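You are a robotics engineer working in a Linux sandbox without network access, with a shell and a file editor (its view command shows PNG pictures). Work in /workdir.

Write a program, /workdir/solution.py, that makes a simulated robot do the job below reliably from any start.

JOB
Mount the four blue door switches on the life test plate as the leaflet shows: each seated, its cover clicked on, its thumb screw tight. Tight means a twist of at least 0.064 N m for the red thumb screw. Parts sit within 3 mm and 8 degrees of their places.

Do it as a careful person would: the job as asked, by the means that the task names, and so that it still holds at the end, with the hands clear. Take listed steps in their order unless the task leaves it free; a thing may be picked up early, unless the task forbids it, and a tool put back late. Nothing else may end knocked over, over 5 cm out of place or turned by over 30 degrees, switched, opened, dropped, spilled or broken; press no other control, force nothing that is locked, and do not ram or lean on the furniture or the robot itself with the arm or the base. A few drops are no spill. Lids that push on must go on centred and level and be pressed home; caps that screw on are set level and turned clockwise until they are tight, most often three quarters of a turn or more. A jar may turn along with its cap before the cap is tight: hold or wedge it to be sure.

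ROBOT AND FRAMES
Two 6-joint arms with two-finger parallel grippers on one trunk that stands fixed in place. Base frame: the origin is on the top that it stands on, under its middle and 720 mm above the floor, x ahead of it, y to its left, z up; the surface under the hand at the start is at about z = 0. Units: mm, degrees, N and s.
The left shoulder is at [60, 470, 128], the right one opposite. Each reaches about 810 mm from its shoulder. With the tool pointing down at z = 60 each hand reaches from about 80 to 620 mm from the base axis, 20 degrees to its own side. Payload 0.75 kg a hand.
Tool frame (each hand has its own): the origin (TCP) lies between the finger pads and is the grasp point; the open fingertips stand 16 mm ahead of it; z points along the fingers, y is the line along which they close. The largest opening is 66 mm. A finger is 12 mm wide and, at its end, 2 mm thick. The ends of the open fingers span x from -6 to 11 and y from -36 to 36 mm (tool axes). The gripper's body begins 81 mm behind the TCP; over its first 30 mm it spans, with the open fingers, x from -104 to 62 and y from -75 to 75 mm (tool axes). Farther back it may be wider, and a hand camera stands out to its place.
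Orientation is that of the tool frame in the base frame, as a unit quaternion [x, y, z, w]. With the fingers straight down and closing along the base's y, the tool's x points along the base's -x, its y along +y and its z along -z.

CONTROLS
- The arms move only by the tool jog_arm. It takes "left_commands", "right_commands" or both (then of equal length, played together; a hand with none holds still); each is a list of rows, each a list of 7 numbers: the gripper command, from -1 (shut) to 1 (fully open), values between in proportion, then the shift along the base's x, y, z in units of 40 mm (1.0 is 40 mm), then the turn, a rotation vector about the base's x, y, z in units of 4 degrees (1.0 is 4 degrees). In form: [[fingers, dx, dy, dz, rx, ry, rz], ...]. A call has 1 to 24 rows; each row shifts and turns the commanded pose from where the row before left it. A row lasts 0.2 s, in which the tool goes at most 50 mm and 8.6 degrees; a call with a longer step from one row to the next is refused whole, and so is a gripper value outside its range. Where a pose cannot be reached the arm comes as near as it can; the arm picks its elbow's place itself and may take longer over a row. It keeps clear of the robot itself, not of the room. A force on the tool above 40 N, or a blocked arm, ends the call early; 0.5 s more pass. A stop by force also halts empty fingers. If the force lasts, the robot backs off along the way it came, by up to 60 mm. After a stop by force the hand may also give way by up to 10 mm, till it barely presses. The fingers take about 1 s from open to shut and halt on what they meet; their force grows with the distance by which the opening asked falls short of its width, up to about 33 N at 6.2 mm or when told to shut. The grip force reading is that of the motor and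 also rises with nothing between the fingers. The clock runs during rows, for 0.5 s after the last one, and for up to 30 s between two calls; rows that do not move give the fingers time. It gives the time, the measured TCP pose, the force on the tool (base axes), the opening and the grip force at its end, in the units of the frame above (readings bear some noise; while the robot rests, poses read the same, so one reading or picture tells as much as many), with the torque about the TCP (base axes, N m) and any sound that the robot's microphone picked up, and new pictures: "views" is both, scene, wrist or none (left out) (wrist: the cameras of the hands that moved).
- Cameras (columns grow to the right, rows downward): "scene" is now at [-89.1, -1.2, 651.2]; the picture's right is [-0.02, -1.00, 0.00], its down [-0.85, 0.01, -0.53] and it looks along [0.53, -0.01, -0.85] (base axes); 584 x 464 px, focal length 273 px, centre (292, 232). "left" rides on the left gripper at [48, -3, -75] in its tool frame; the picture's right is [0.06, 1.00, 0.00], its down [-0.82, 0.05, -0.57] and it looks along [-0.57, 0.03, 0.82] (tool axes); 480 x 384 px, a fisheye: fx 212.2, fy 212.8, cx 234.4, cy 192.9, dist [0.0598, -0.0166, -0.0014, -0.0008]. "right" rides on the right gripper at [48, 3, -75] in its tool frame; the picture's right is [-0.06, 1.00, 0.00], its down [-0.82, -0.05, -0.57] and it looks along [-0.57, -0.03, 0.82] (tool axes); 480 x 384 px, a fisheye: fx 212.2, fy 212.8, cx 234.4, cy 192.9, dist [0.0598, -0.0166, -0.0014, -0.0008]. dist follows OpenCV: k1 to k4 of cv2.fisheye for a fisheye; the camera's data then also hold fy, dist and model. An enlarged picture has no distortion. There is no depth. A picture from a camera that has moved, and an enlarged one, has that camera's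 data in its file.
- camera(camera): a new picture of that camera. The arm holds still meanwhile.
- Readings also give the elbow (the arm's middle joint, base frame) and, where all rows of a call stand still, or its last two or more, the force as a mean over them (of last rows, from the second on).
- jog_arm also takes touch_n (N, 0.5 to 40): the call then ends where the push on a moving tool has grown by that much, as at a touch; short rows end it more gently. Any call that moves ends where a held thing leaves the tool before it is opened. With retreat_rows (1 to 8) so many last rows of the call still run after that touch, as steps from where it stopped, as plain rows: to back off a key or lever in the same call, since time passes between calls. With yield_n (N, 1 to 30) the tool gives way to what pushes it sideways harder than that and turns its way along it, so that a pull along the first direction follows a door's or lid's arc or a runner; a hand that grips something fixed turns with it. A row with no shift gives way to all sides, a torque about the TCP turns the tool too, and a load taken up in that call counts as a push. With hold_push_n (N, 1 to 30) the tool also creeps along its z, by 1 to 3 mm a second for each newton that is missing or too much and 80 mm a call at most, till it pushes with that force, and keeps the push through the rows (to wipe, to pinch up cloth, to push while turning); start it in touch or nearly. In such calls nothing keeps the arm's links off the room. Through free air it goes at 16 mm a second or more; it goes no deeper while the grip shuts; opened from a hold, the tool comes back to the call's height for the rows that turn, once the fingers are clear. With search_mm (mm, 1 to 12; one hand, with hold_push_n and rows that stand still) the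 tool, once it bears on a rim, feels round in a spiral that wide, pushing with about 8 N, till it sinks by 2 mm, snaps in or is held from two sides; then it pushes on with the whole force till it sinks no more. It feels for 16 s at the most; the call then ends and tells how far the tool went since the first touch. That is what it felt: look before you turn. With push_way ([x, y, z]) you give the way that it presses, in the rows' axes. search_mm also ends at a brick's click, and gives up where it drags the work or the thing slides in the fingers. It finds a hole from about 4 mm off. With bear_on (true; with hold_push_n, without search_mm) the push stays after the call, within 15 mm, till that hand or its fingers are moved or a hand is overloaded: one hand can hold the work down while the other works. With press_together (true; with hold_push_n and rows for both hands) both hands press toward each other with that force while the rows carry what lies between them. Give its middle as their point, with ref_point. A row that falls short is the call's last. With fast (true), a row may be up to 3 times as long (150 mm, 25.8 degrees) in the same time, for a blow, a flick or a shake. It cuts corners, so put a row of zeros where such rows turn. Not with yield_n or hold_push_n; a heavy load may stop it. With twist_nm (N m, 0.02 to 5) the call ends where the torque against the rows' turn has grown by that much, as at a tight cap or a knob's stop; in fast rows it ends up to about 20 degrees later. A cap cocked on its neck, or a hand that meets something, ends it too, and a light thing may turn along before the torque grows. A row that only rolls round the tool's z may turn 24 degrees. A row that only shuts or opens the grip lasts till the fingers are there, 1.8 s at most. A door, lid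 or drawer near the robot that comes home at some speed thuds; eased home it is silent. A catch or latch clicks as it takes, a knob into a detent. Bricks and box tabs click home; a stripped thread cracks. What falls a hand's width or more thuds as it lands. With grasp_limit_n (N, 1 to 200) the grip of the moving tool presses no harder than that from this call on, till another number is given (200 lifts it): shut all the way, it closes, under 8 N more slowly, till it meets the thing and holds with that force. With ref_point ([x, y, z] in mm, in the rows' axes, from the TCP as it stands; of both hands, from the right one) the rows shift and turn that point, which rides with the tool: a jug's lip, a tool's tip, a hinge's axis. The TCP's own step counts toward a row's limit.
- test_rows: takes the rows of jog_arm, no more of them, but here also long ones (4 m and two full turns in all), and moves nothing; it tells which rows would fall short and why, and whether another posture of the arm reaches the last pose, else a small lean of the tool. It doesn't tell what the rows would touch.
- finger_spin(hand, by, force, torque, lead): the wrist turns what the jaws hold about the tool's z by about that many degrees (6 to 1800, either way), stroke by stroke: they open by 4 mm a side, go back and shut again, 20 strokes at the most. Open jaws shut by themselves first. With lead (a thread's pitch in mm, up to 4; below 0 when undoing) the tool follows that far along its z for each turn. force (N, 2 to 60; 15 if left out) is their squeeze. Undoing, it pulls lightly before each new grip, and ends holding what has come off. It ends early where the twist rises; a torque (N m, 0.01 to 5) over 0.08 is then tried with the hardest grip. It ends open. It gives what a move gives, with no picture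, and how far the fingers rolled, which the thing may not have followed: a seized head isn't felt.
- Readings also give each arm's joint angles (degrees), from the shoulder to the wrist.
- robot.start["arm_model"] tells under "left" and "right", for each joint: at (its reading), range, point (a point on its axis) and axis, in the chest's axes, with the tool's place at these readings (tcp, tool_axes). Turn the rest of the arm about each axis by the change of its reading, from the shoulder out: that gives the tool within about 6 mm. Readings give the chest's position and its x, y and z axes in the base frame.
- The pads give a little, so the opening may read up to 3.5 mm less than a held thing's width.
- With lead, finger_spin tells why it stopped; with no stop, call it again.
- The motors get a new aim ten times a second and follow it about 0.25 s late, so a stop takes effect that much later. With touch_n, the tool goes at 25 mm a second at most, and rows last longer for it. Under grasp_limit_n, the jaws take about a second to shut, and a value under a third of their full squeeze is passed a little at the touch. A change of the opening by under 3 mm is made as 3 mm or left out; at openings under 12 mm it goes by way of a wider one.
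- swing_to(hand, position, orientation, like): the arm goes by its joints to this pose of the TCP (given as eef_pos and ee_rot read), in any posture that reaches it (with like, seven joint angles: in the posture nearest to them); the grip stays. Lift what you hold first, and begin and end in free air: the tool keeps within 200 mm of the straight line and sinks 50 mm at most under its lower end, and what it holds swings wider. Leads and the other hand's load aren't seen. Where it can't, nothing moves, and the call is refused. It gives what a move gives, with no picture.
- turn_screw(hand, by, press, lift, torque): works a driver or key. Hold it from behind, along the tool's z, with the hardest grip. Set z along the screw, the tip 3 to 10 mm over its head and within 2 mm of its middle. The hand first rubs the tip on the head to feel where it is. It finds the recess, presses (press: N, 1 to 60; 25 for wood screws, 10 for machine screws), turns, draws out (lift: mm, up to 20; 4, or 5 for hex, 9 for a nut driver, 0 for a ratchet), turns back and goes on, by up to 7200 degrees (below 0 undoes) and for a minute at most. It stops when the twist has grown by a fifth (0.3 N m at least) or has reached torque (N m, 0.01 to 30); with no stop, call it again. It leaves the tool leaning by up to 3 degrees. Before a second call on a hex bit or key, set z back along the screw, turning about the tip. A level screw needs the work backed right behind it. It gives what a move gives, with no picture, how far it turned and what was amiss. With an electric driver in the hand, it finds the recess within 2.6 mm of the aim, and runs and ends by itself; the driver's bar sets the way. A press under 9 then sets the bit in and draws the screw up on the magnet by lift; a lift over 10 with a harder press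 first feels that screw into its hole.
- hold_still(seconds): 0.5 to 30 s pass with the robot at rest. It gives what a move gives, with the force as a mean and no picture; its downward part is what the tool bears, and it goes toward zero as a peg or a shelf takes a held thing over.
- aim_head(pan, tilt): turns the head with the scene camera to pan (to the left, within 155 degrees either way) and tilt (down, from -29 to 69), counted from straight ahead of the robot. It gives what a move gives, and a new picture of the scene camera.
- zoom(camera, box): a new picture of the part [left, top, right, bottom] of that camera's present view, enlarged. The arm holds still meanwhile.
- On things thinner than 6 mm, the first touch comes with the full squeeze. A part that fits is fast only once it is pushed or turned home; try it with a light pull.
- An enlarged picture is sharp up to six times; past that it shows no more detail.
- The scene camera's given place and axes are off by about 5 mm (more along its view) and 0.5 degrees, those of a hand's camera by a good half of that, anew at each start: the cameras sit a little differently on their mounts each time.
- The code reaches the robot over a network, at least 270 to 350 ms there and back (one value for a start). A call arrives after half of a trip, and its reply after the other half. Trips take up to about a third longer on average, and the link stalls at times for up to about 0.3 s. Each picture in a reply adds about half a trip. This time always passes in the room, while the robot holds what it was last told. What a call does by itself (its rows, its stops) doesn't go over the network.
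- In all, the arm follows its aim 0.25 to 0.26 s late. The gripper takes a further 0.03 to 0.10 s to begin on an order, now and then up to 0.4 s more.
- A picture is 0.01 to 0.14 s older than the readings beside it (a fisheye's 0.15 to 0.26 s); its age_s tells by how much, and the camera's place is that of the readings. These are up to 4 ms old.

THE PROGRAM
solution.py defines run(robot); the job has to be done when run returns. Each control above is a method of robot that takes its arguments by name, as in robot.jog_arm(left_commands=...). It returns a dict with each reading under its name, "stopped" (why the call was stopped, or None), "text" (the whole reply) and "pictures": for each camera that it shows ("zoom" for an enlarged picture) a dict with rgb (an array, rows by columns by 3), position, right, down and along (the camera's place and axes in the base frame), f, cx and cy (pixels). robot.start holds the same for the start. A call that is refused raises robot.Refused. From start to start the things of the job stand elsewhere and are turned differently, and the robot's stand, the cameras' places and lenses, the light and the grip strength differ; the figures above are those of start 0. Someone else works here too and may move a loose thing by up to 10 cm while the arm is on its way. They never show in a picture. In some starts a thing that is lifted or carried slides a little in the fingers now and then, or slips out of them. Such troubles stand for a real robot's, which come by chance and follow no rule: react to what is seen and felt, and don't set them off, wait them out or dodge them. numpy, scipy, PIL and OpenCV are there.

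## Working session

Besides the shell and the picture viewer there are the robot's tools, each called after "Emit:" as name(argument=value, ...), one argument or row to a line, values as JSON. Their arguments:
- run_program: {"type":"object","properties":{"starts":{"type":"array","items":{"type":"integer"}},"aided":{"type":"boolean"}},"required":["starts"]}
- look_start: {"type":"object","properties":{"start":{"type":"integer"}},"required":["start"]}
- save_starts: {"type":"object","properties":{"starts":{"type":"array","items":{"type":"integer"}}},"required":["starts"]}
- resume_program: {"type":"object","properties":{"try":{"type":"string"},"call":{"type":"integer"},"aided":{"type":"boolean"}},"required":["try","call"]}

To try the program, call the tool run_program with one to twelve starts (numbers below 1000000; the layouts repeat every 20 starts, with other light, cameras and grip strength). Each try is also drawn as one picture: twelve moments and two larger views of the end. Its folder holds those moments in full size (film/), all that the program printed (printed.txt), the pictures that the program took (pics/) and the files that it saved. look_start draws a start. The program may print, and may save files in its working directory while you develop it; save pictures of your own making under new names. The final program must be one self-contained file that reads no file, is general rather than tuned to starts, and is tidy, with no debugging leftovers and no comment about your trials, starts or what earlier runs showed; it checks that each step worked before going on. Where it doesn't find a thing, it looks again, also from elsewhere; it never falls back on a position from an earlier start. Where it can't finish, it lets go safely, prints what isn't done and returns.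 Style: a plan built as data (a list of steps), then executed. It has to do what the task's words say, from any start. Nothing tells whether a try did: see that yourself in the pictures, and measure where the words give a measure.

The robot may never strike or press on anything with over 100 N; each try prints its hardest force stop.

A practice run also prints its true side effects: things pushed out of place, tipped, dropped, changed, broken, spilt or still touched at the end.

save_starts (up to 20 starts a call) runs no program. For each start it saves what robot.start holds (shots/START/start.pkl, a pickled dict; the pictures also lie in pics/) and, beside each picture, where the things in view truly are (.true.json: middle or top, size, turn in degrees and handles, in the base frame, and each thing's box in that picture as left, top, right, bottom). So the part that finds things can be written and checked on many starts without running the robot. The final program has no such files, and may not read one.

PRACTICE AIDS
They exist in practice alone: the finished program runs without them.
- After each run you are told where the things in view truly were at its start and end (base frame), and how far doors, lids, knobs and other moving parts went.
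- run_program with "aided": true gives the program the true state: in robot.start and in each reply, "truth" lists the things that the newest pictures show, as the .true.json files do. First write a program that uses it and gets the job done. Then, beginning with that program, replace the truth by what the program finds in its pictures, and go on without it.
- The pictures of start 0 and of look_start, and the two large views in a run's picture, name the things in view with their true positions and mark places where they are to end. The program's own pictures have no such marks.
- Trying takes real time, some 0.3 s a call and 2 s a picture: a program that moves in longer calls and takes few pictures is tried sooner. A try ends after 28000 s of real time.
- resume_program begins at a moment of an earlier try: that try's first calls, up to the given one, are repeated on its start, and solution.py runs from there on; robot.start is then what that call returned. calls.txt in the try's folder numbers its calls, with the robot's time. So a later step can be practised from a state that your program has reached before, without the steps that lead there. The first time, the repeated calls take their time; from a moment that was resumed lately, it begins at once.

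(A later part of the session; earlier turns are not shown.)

```bash
cd /workdir; ls; wc -l src/*.py; cat mk.sh; cat src/a_geometry.py src/b_body.py
```

```text
dev
mk.sh
mont.py
pics
runs
shots
snap
solution.py
src
start0
   82 src/a_geometry.py
  112 src/b_body.py
  120 src/c_models.py
  250 src/d_vision.py
  245 src/e_arm.py
  193 src/f_survey.py
  247 src/g_plan.py
  357 src/h_job.py
 1606 total
#!/bin/bash
# usage: mk.sh 'extra args for dev_run'   - snapshot the sources and write a development solution.py
d=/workdir/snap/$(date +%H%M%S); mkdir -p $d; cp /workdir/src/*.py $d/
cat > /workdir/solution.py <<EOT
import os, sys
os.environ['SRC']='$d'; os.environ['OMP_NUM_THREADS']=os.environ['OPENBLAS_NUM_THREADS']='1'
sys.path.insert(0,'/workdir/dev')
import hooks
def run(robot): hooks.dev_run(robot,$1)
EOT
import itertools
from dataclasses import dataclass, replace
from functools import cache, cached_property, partial

import cv2
import numpy as np
from numpy.linalg import inv, norm
from scipy.optimize import least_squares
from scipy.spatial import ConvexHull
from scipy.spatial.transform import Rotation

cv2.setNumThreads(1)


# ---------------------------------------------------------------- geometry (mm, degrees)

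UP = np.array([0.0, 0.0, 1.0])


def rot(vector):
    """Rotation matrix of a rotation vector."""
    return cv2.Rodrigues(np.radians(np.asarray(vector, float)))[0]


def rotvec(matrix):
    return Rotation.from_matrix(matrix[:3, :3]).as_rotvec(degrees=True)


def pose(rotation=np.eye(3), position=(0, 0, 0)):
    matrix = np.eye(4)
    matrix[:3, :3], matrix[:3, 3] = rotation, position
    return matrix


def shift(x=0.0, y=0.0, z=0.0):
    return pose(position=(x, y, z))


def turn(x=0.0, y=0.0, z=0.0):
    return pose(rot((x, y, z)))


def twist(values):
    """The pose given by a shift and a rotation vector."""
    return pose(rot(values[3:]), values[:3])


def apply(frame, points):
    return np.asarray(points, float) @ frame[:3, :3].T + frame[:3, 3]


def unit(vectors):
    return vectors / np.maximum(norm(vectors, axis=-1, keepdims=True), 1e-9)


def angle_between(a, b):
    return np.degrees(np.arccos(np.clip(unit(np.asarray(a, float)) @ unit(np.asarray(b, float)), -1, 1)))


def least_turn(a, b):
    """The smallest rotation that takes direction a to direction b."""
    return rot(unit(np.cross(a, b)) * angle_between(a, b))


def turned_about(frame, rotation, point):
    """The frame after a rotation about a point."""
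    return shift(*point) @ pose(rotation) @ shift(*-np.asarray(point)) @ frame


def gap(a, b):
    """Distance and angle between two poses."""
    return norm(a[:3, 3] - b[:3, 3]), norm(rotvec(a[:3, :3] @ b[:3, :3].T))


def close(frames, other, distance, angle):
    """Which of the poses lie within a distance and an angle of another."""
    cosine = ((frames[..., :3, :3] * other[:3, :3]).sum((-1, -2)) - 1) / 2
    return (norm(frames[..., :3, 3] - other[:3, 3], axis=-1) < distance) & (cosine > np.cos(np.radians(angle)))


def blend(a, b, share):
    return pose(rot(rotvec(b[:3, :3] @ a[:3, :3].T) * share) @ a[:3, :3], a[:3, 3] + (b[:3, 3] - a[:3, 3]) * share)


# ---------------------------------------------------------------- solid models

ANY, BLUE, RED, GREEN, DARK, GREY, STEEL, MIRROR = range(8)   # what a surface looks like


def box(x0, x1, y0, y1, z0, z1):
    return np.array(list(itertools.product((x0, x1), (y0, y1), (z0, z1))), float)


def arc(x, y, radius, start=0, span=360, count=24):
    angles = np.radians(start + np.linspace(0, span, count, endpoint=span < 360))
    return np.c_[x + radius * np.cos(angles), y + radius * np.sin(angles)]


def at_height(outline, z):
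    return np.c_[outline, np.full(len(outline), z)]


def prism(outline, z0, z1):
    return np.vstack([at_height(outline, z0), at_height(outline, z1)])


def lathe(x, y, *profile, count=24):
    """Corners of a round solid about a vertical axis; the profile lists (radius, z)."""
    return np.vstack([at_height(arc(x, y, radius, count=count), z) for radius, z in profile])


class Body:
    """A thing made of convex solids, (corners, stuff) each, with level rings that mark its holes."""

    def __init__(self, solids, rings=(), spacing=1.5):
        self.solids = [corners for corners, _ in solids]
        self.stuff = [stuff for _, stuff in solids]
        self.corners = np.vstack([*self.solids, *rings])
        self.planes, self.balls, edges, first = [], [], [], 0
        for corners in self.solids:
            hull = ConvexHull(corners)
            self.planes.append(np.unique(hull.equations.round(5), axis=0))
            middle = (corners.min(0) + corners.max(0)) / 2
            self.balls.append((middle, norm(corners - middle, axis=1).max()))
            for face, (triangle, others) in enumerate(zip(hull.simplices, hull.neighbors)):
                for k, other in enumerate(others):
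                    normals = hull.equations[[face, other], :3]
                    if face < other and normals[0] @ normals[1] < 0.9999:
                        edges.append((*(first + np.delete(triangle, k)), normals, False))
            first += len(corners)
        for ring in rings:
            edges += [(first + k, first + (k + 1) % len(ring), np.array([UP, UP]), True) for k in range(len(ring))]
            first += len(ring)
        samples = []
        for i, j, normals, is_ring in edges:
            length = norm(self.corners[j] - self.corners[i])
            count = max(1, round(length / spacing))
            samples += [(i, j, (k + 0.5) / count, length / count, normals, is_ring) for k in range(count)]
        self.i, self.j, self.share, self.length, self.normals, self.is_ring = map(np.array, zip(*samples))
        run = self.corners[self.j] - self.corners[self.i]
        self.points, self.tangents = self.corners[self.i] + run * self.share[:, None], unit(run)
        self.sharp = self.is_ring | ((self.normals[:, 0] * self.normals[:, 1]).sum(1) < 0.85)
        self.low, self.high = self.corners.min(0), self.corners.max(0)
        self.middle, self.bounds = (self.low + self.high) / 2, box(*np.c_[self.low, self.high].ravel())

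    def cast(self, origin, rays):
        """Range, stuff and surface normal of what each unit ray meets first."""
        ranges, stuff, normals = np.full(len(rays), np.inf), np.full(len(rays), ANY), np.zeros((len(rays), 3))
        for planes, (middle, radius), material in zip(self.planes, self.balls, self.stuff):
            offset = middle - origin
            near = np.flatnonzero(offset @ offset - (rays @ offset) ** 2 <= radius ** 2)
            if not len(near):
                continue
            slope = rays[near] @ planes[:, :3].T
            slope[np.abs(slope) < 1e-9] = 1e-9
            reach = -(planes[:, :3] @ origin + planes[:, 3]) / slope
            entries = np.where(slope < 0, reach, -np.inf)
            entry = entries.max(1)
            hit = (entry < np.where(slope > 0, reach, np.inf).min(1)) & (entry > 0) & (entry < ranges[near])
            near = near[hit]
            ranges[near], stuff[near], normals[near] = entry[hit], material, planes[entries[hit].argmax(1), :3]
        return ranges, stuff, normals

    def distance(self, points, most=30.0):
        """How far each point lies outside, up to most; below zero inside."""
        distances = np.full(len(points), most)
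        near = np.flatnonzero((np.abs(points - self.middle) < (self.high - self.low) / 2 + most).all(1))
        for planes in self.planes if len(near) else ():
            distances[near] = np.minimum(distances[near], (points[near] @ planes[:, :3].T + planes[:, 3]).max(1))
        return distances

    def outline(self, eye, screens=()):
        """Edge samples that an eye sees past the screens, (body, pose) each, and the stuff on their two sides."""
        sight = self.points - eye
        facing = np.einsum("nkd,nd->nk", self.normals, sight) < 0
        index = np.flatnonzero(np.where(self.sharp, facing.any(1), facing[:, 0] != facing[:, 1]))
        ranges, rays = norm(sight[index], axis=1), unit(sight[index])
        across = np.cross(rays, self.tangents[index])
        keep = (self.cast(eye, rays)[0] > ranges - 0.4) & (norm(across, axis=1) > 0.3)
        for body, frame in screens:
            keep &= body.cast(apply(inv(frame), eye), rays @ frame[:3, :3])[0] > ranges
        index, across = index[keep], unit(across[keep])
        sides = np.vstack([sight[index] - 0.3 * across, sight[index] + 0.3 * across])
        ranges, stuff, normals = (v.reshape(2, len(index), *v.shape[1:]) for v in self.cast(eye, unit(sides)))
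        creased = ((normals[0] * normals[1]).sum(1) < 0.85) & (stuff[0] != MIRROR) & (stuff[0] != DARK)
        stepped = np.abs(np.minimum(ranges[0], 1e4) - np.minimum(ranges[1], 1e4)) > 2.5
        keep = self.is_ring[index] | (stuff[0] != stuff[1]) | ((stuff[0] != ANY) & (creased | stepped))
        stuff[:, self.is_ring[index]] = ANY
        return index[keep], across[keep], stuff[:, keep]


def near(things, point, reach):
    """Those of the things, (body, pose) each, that come within reach of a point."""
    return [(body, frame) for body, frame in things if body.distance(apply(inv(frame), [point]), reach)[0] < reach]
```

```bash
cd /workdir; cat src/c_models.py src/e_arm.py
```

```text
# ---------------------------------------------------------------- the things of the job
# A switch, a cover and a station have their origin under the plunger and x toward the screw hole.
# A screw has its origin at the tip and z toward the head. Fixtures have theirs on the bench.

HOLE = 27.5     # from the plunger to the screw hole
STATIONS = {"RR": -78, "RL": -26, "FR": 26, "FL": 78}   # along the plate's y
X, Y, Z = np.eye(3)


@dataclass
class Pinch:
    """Two opposite faces by which a part can be held."""
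    centre: tuple
    axis: np.ndarray
    width: float
    depth: float    # how far the fingertips should reach past the centre


@dataclass(eq=False)
class Kind:
    """One of the three kinds of parts."""
    name: str
    body: Body
    colour: int
    leans: dict         # turns from upright in which it may rest, and how unlikely and unhandy each is
    pinches: list       # it is mounted by the first
    home: np.ndarray    # its pose at a station
    most_tilt: float    # of the hand that mounts it
    spins: tuple = (0,)     # turns about its z that leave it the same

    def resting(self, lean, step=15):
        """Its poses on the bench with its middle over the origin, at every step of a full turn."""
        frame = pose(rot(lean)) @ shift(*-self.body.middle)
        return np.array([shift(z=-self.lowest(frame)) @ turn(z=yaw) @ frame for yaw in range(0, 360, step)])

    def lowest(self, frame):
        return apply(frame, self.body.corners)[:, 2].min()

    def alike(self, frame):
        """All the poses that look the same as this one."""
        if len(self.spins) > 1:
            frame = frame @ turn(z=np.degrees(np.arctan2(frame[2, 1], frame[2, 0])))
        return np.array([frame @ turn(z=spin) for spin in self.spins])


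@dataclass(eq=False)
class Part:
    kind: Kind
    frame: np.ndarray

    @property
    def middle(self):
        return apply(self.frame, self.kind.body.middle)


def make_switch():
    tab = np.vstack([[[-8.45, -8.5], [-8.45, 8.5]], arc(27.3, 0, 8.5, -90, 180, 11)])
    return Body([(box(-7, 5.35, -6.35, 6.35, 0, 25.1), BLUE),
                 (box(5.35, 8.7, -6.35, 6.35, 9.2, 25.1), BLUE),
                 (box(8.7, 16.4, -6.35, 6.35, 6.8, 25.1), BLUE),
                 (prism(tab, 25.1, 26.4), MIRROR),
                 (box(-7.25, 13.7, -7.15, 7.15, 26.4, 28), BLUE),
                 (lathe(0, 0, (2.7, 28), (2.7, 39.3), count=16), DARK)],
                [at_height(arc(HOLE, 0, 3.75, count=14), 26.4)])


def make_cover():
    rear = np.vstack([arc(-6.4, 6.5, 4.5, 90, 90, 6), arc(-6.4, -6.5, 4.5, 180, 90, 6), [[14, -11], [14, 11]]])
    front = np.vstack([[[14, -11], [14, 11]], arc(27.25, 0, 11, -90, 180, 13)])
    return Body([(prism(rear, 0, 5.45), GREY),
                 (prism(front, 0, 7.1), GREY),
                 (lathe(0, 0, (9.3, 5.45), (10.7, 9.4), (5.2, 14.7)), GREY),
                 (lathe(0, 0, (5, 14.7), (5, 18.5), count=20), GREY)],
                [at_height(arc(27.4, 0, 5, count=18), 7.1)])


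def make_screw():
    return Body([(lathe(0, 0, (1.8, 0), (1.8, 10.5), count=12), STEEL),
                 (lathe(0, 0, (7, 10.5), (7, 12.2)), STEEL),
                 (lathe(0, 0, (4.5, 12.2), (4.5, 24.6), count=16), STEEL),
                 (lathe(0, 0, (9.1, 24.6), (9.95, 25.4), (9.95, 35.8), (9.1, 36.6), count=32), RED)])


def make_plate():
    solids, rings = [(box(-33.6, 53, -111.2, 111.2, 0, 11.7), STEEL)], []
    solids += [(lathe(x, y, (4.1, 11.7), (4.1, 15.9), count=12), DARK) for x in (-25.1, 44.8) for y in (-103, 103)]
    for y in STATIONS.values():
        loops = [at_height([[x0, y - w], [x1, y - w], [x1, y + w], [x0, y + w]], z) for x0, x1, w, z in (
            (-11.7, 20.75, 11.9, 11.7), (-11.7, 20.75, 11.9, 27.8), (-8.8, 18.6, 8.65, 27.8),
            (-7.3, 17.1, 7.15, 26.3), (-7.3, 17.1, 7.15, 11.7))]
        solids += [(np.vstack([loop[[k, (k + 1) % 4]] for loop in loops]), GREEN) for k in range(4)]
        solids += [(box(5.9, 17.1, y - 7.15, y + 7.15, 11.7, 19.7), GREEN),
                   (lathe(HOLE, y, (5.15, 11.7), (5.15, 38.2), count=16), MIRROR)]
        rings.append(at_height(arc(HOLE, y, 3.25, count=12), 38.2))
    return Body(solids, rings, spacing=2)


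def make_fingers(opening):
    """The ends of both fingers, in the tool frame."""
    wedge = np.vstack([box(-1.7, 8.4, 0, 1.6, 16, 16), box(-16.2, 15.7, 3.95, 20.5, -24, -24)])[::2] + [0, opening / 2, 0]
    return Body([(wedge * [1, side, 1], DARK) for side in (1, -1)])


SWITCH = Kind("switch", make_switch(), BLUE, {(0, 29, 0): 0, (0, 0, 0): 0, (85, 0, 0): 0.05, (-85, 0, 0): 0.05, (0, 159, 0): 0.15},
              [Pinch((6, 0, 25.7), Y, 17, 7.7), Pinch((13.7, 0, 25.7), X, 44.3, 5)], shift(-0.5, 0, 13.3), 21)
COVER = Kind("cover", make_cover(), GREY, {(0, 0, 0): 0, (90, 0, 0): 0.04, (-90, 0, 0): 0.04, (0, 161, 0): 0.08},
             [Pinch((9, 0, 5), Y, 22, 3.8), Pinch((13.7, 0, 4.5), X, 49.2, 3.3)], shift(-0.5, 0, 37.3), 11)
SCREW = Kind("screw", make_screw(), RED, {(0, -90, 0): 0, (0, 180, 0): 0.05},
             [Pinch((0, 0, 30.6), Y, 20, 5), Pinch((0, 0, 18.3), Z, 36.6, 5)], shift(HOLE, 0, 37.5), 61, tuple(range(0, 360, 15)))
KINDS = (SWITCH, COVER, SCREW)

PLATE = make_plate()
HOLDER = Body([(box(-16, 16, -80, 80, 0, 16), DARK)], spacing=3)
CARRIER = Body([(box(-25, 25, -88, 88, 0, 16), DARK)], spacing=3)
LEAFLET = Body([(np.vstack([box(0, 153, -210, 210, 0, 0), box(153, 153, -210, 210, 265, 265)]), STEEL)], spacing=10)
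POLE = Body([(lathe(0, 0, (53, 0), (53, 8)), DARK), (box(-32, 30, -37, 37, 0, 70), DARK),
             (np.vstack([lathe(0, 0, (20, 60)), lathe(-70, 0, (20, 360))]), DARK)], spacing=10)
ARM_BASE = Body([(lathe(0, 0, (110, 0), (110, 20)), DARK), (lathe(0, 0, (75, 0), (75, 150)), DARK)], spacing=10)


# ---------------------------------------------------------------- the arms

UPPER_ARM, FOREARM, HAND, ELBOW_BEND = 305.94, 300.0, 199.7, 11.31
SAG = np.array([0, 0.215, 0.17, 0.95, 0.62, 0])             # how far a joint sags, degrees for each N m of weight
FRICTION = np.array([0.29, 0.145, 0.25, 0.12, 0.12, 0.27])  # how far it trails its aim, degrees
LOAD_FRICTION = np.array([0, 0.093, 0.093, 0.2, 0.2, 0])    # and how much farther for each N m
ERROR_SPREAD = np.array([1.5, 0.8, 0.8, 3, 2, 2.5, 6, 6, 6, 0.7, 0.7, 0.7, 0.5, 0.5, 0.5, 0.3, 0.3, 0.3])
BENCH_MIDDLE = np.array([280.0, 50, 0])
DOWN = turn(y=180)


class Trouble(Exception):
    """A step did not work out; the scene has to be looked at anew."""


class Tight(Trouble):
    """A turn of the wrist met more twist than it was allowed to."""


class Linkage:
    """Kinematics of one arm."""

    def __init__(self, side):
        self.sign = 1 if side == "right" else -1
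        self.shoulder = np.array([60.0, -470 * self.sign, 128])

    def links(self, joints):
        """The frames at the shoulder, the elbow, the wrist and the tool."""
        a, b, c, d, e, f = joints
        shoulder = shift(*self.shoulder) @ turn(z=self.sign * a)
        elbow = shoulder @ turn(y=b + ELBOW_BEND) @ shift(z=UPPER_ARM) @ turn(y=c - ELBOW_BEND)
        wrist = elbow @ shift(z=FOREARM) @ turn(z=self.sign * d) @ turn(y=e)
        return shoulder, elbow, wrist, wrist @ turn(z=self.sign * f) @ shift(z=HAND)

    def tool(self, joints):
        return self.links(joints)[3]

    def solve(self, tools):
        """Joint angles for a tool pose, or for an array of them."""
        x, y, z = np.moveaxis(tools[..., :3, 3] - HAND * tools[..., :3, 2] - self.shoulder, -1, 0)
        heading, out = np.arctan2(y, x), np.hypot(x, y)
        bend = np.arccos(np.clip((out ** 2 + z ** 2 - UPPER_ARM ** 2 - FOREARM ** 2) / (2 * UPPER_ARM * FOREARM), -1, 1))
        lean = np.arctan2(out, z) - np.arctan2(FOREARM * np.sin(bend), UPPER_ARM + FOREARM * np.cos(bend))
        cos_h, sin_h, cos_p, sin_p = np.cos(heading), np.sin(heading), np.cos(lean + bend), np.sin(lean + bend)
        forearm = np.stack([cos_h * cos_p, sin_h * cos_p, -sin_p, -sin_h, cos_h, 0 * x, cos_h * sin_p, sin_h * sin_p, cos_p], -1)
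        rest = forearm.reshape(*np.shape(x), 3, 3) @ tools[..., :3, :3]
        angles = [self.sign * heading, lean, bend, self.sign * np.arctan2(rest[..., 1, 2], rest[..., 0, 2]),
                  np.arccos(np.clip(rest[..., 2, 2], -1, 1)), self.sign * np.arctan2(rest[..., 2, 1], -rest[..., 2, 0])]
        return np.degrees(np.stack(angles, -1)) + [0, -ELBOW_BEND, ELBOW_BEND, 0, 0, 0]

    def jacobian(self, joints, point):
        """Shift of a point that rides with the tool (mm) and turn of the tool (degrees), per degree of each joint."""
        shoulder, elbow, wrist, _ = self.links(joints)
        hinges = ((shoulder, 2, self.sign), (shoulder, 1, 1), (elbow, 1, 1), (elbow, 2, self.sign), (wrist, 1, 1), (wrist, 2, self.sign))
        axes = np.array([sign * frame[:3, axis] for frame, axis, sign in hinges])
        levers = np.array([point - frame[:3, 3] for frame, _, _ in hinges])
        return np.c_[np.radians(np.cross(axes, levers)), axes].T

    def lag(self, joints):
        """How far the motors must aim ahead of the joints against the arm's weight, and against friction."""
        shoulder, elbow, wrist, tool = (frame[:3, 3] for frame in self.links(joints))
        torque = np.zeros(6)
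        for weight, point, count in ((5.9, (shoulder + elbow) / 2, 2), (6.9, (elbow + wrist) / 2, 4), (6.4, 0.58 * wrist + 0.42 * tool, 6)):
            torque[:count] -= weight * np.degrees(self.jacobian(joints, point)[2, :count]) / 1000
        return -SAG * torque, FRICTION + LOAD_FRICTION * np.abs(torque)


class Arm:
    """One arm, moved by its joints. Poses are true ones: the readings corrected by what the hand camera has shown."""

    def __init__(self, robot, side):
        self.robot, self.side, self.linkage = robot, side, Linkage(side)
        self.lens, self.snaps = robot.start["pictures"][side], 0
        self.take(robot.start)
        self.aim, self.grip = self.read, 1.0
        self.stated_mount = inv(self.linkage.tool(self.read)) @ camera_pose(self.lens)
        self.measured_mount = self.stated_mount
        self.sightings = []
        self.adopt(np.zeros(18))

    def take(self, reply):
        self.reply = reply
        rotation = Rotation.from_quat(reply[self.side + "_ee_rot"]).as_matrix()
        self.read = self.linkage.solve(pose(rotation, reply[self.side + "_eef_pos"]))
        self.opening = reply[self.side + "_opening"]
        sounds = " ".join(line for line in reply.get("text", "").splitlines() if line.startswith("heard"))
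        self.snaps += "snap" in sounds or "click" in sounds

    def adopt(self, errors):
        """Take these as the errors of the joints' readings, of the arm's stand and of its camera's mount."""
        self.errors, self.offsets = errors, errors[:6]
        self.base = shift(*BENCH_MIDDLE) @ twist(errors[6:12]) @ shift(*-BENCH_MIDDLE)
        self.mount = twist(errors[12:]) @ self.measured_mount

    def calibrate(self, seen, known):
        """Refit the errors with one more sighting of a fixture whose pose is known."""
        self.sightings.append((self.read, inv(self.pose @ self.mount) @ seen @ inv(known)))

        def misses(errors):
            self.adopt(errors)
            rows = [errors / ERROR_SPREAD]
            for read, view in self.sightings:
                tool = self.tool(read)
                error, spot = tool @ self.mount @ view, apply(tool, (0, 0, 50))
                rows.append(np.r_[(apply(error, spot) - spot) / 0.4, rotvec(error) / 0.2])
            return np.concatenate(rows)

        self.adopt(least_squares(misses, self.errors, method="lm", x_scale=ERROR_SPREAD, xtol=1e-4, ftol=1e-4).x)

    def tool(self, read):
        return self.base @ self.linkage.tool(read + self.offsets)

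    def solve(self, tools):
        """The readings at which the tool has these poses."""
        return self.linkage.solve(inv(self.base) @ tools) - self.offsets

    @property
    def pose(self):
        return self.tool(self.read)

    @property
    def fingers(self):
        return make_fingers(self.opening), self.pose

    def between(self, start, end, mm=36.0, degrees=7.5):
        """Joint angles at even steps from start to end, each short enough for a row."""
        count = 1
        while True:
            steps = [start + (end - start) * k / count for k in range(count + 1)]
            tools = [self.linkage.tool(step) for step in steps]
            excess = max(np.max(np.array(gap(a, b)) / (mm, degrees)) for a, b in zip(tools, tools[1:]))
            if excess <= 1 and np.abs(end - start).max() < 1.5 * degrees * count:
                return steps[1:]
            count = max(count + 1, int(count * excess))

    def rows(self, aims):
        tools = [self.linkage.tool(aim) for aim in [self.aim, *aims]]
        shifts = np.diff(np.round([tool[:3, 3] for tool in tools], 1), axis=0)    # the robot rounds shifts to 0.1 mm
        return [[self.grip, *(step / 40).tolist(), *(rotvec(b[:3, :3] @ a[:3, :3].T) / 4).tolist()]
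                for step, a, b in zip(shifts, tools, tools[1:])]

    def play(self, aims, **options):
        """Send the motors through these aims, a row each."""
        for first in range(0, len(aims), 24):
            batch = aims[first:first + 24]
            self.take(self.robot.jog_arm(**{self.side + "_commands": self.rows(batch)}, **options))
            self.aim = batch[-1]
            if self.reply["stopped"] or "out of reach" in self.reply["text"]:
                reason = self.reply["stopped"] or "out of reach"
                self.anchor()
                raise (Tight if "twist" in reason else Trouble)(f"the {self.side} arm was held up ({reason})")

    def anchor(self):
        """Give the motors a known aim that keeps the arm where it is."""
        self.aim = self.aim_for(self.read, 0)
        tool = self.linkage.tool(self.aim)
        self.take(self.robot.swing_to(hand=self.side, position=tool[:3, 3].round(1).tolist(),
                                      orientation=Rotation.from_matrix(tool[:3, :3]).as_quat().tolist(),
                                      like=list(self.reply[self.side + "_joint angles"])))

    def aim_for(self, wanted, way):
        """Where the motors must aim for the joints to come to rest at wanted, turning that way (-1 to 1)."""
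        sag, friction = self.linkage.lag(wanted)
        return wanted + sag + way * friction

    def travel(self, postures):
        """Go through postures in free air, with a short halt at each."""
        aims, start = [self.aim], self.read
        for wanted in postures:
            aims += self.between(aims[-1], self.aim_for(wanted, np.clip((wanted - start) / 0.2, -1, 1)))
            aims.append(aims[-1])
            start = wanted
        self.play(aims[1:])

    def glide(self, goal, mm=5.0):
        """Go to a near pose in a straight line, taking up the joints' friction at once."""
        distance, angle = gap(self.pose, goal)
        count = int(max(distance / mm, angle / (0.6 * mm))) + 1
        path = self.solve(np.array([blend(self.pose, goal, k / count) for k in range(count + 1)]))
        way = np.clip((path[-1] - path[0]) / 0.2, -1, 1)
        aims = [self.aim_for(wanted, way * (1 if k else 0.8)) for k, wanted in enumerate(path)]
        self.play(self.between(self.aim, aims[0]) + aims[1:])

    def settle(self, goal, point, within=0.8, height=1.5, tries=6):
        """Glide to a pose till a point of the tool frame lies that near to its place, sideways and in height."""
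        for _ in range(tries):
            self.glide(goal)
            miss = apply(self.pose, point) - apply(goal, point)
            if norm(miss[:2]) < within and abs(miss[2]) < height:
                break

    def relax(self):
        """Stop pushing."""
        self.play(self.between(self.aim, self.aim_for(self.read, 0), mm=8))

    def set_opening(self, opening):
        self.grip = float(np.clip(opening / 33 - 1, -1, 1))
        self.play([self.aim])

    @property
    def holding(self):
        return self.grip < -0.9 and self.opening > 5

    def push_down(self, force, rows, **options):
        """Press straight down with a force while so many rows stand still."""
        commands = {self.side + "_commands": [[self.grip, 0, 0, 0, 0, 0, 0]] * rows}
        self.take(self.robot.jog_arm(**commands, hold_push_n=force, push_way=[0, 0, -1], **options))
        self.anchor()

    @property
    def rolled(self):
        """How far the wrist is turned clockwise, as the hand sees it."""
        return self.linkage.sign * self.read[5]

    def roll(self, angle, step, **options):
        """Turn the wrist to this angle, by so many degrees a row."""
        change = self.linkage.sign * angle - self.aim[5]
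        self.play([self.aim + np.eye(6)[5] * part for part in np.linspace(0, change, int(abs(change) / step) + 2)[1:]], **options)

    def look(self, points, least=30):
        """An enlarged picture of the hand camera that takes in these points."""
        local = apply(inv(self.pose @ self.mount), points)
        local[:, 2] = np.maximum(local[:, 2], 0.4 * norm(local, axis=1))
        matrix = np.array([[self.lens["f"], 0, self.lens["cx"]], [0, self.lens["fy"], self.lens["cy"]], [0, 0, 1]])
        pixels = cv2.fisheye.distortPoints((local[:, :2] / local[:, 2:])[None], matrix, np.array(self.lens["dist"], float))[0]
        half = np.clip(np.ptp(pixels, axis=0).max() / 2, least, 130)
        middle = np.clip((pixels.min(0) + pixels.max(0)) / 2, half + 20, np.array(self.lens["rgb"].shape[1::-1]) - half - 20)
        data = self.robot.zoom(camera=self.side, box=np.r_[middle - half, middle + half].round().astype(int).tolist())["pictures"]["zoom"]
        self.read = self.linkage.solve(camera_pose(data) @ inv(self.stated_mount))
        return Picture.of(data, self.pose @ self.mount)

    def measure_mount(self):
        """Find where the camera truly sits by the fingertips in its picture."""
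        fingers, frame = self.fingers
        picture = self.look(apply(frame, box(-5, 15, -48, 48, -15, 25)))
        _, pixels, _ = search(picture, fingers, [frame], 10)[0]
        middle = apply(frame, fingers.middle)
        guess = shift(*picture.frame[:3, :2] @ pixels / picture.scale(middle)) @ frame
        found = fit(picture, fingers, guess, sigma=(5, 5, 5, 0.15, 0.15, 0.15))
        if found.quality > 0.4:
            self.measured_mount = inv(found.frame) @ picture.frame
            self.adopt(self.errors)
        return found.quality
```

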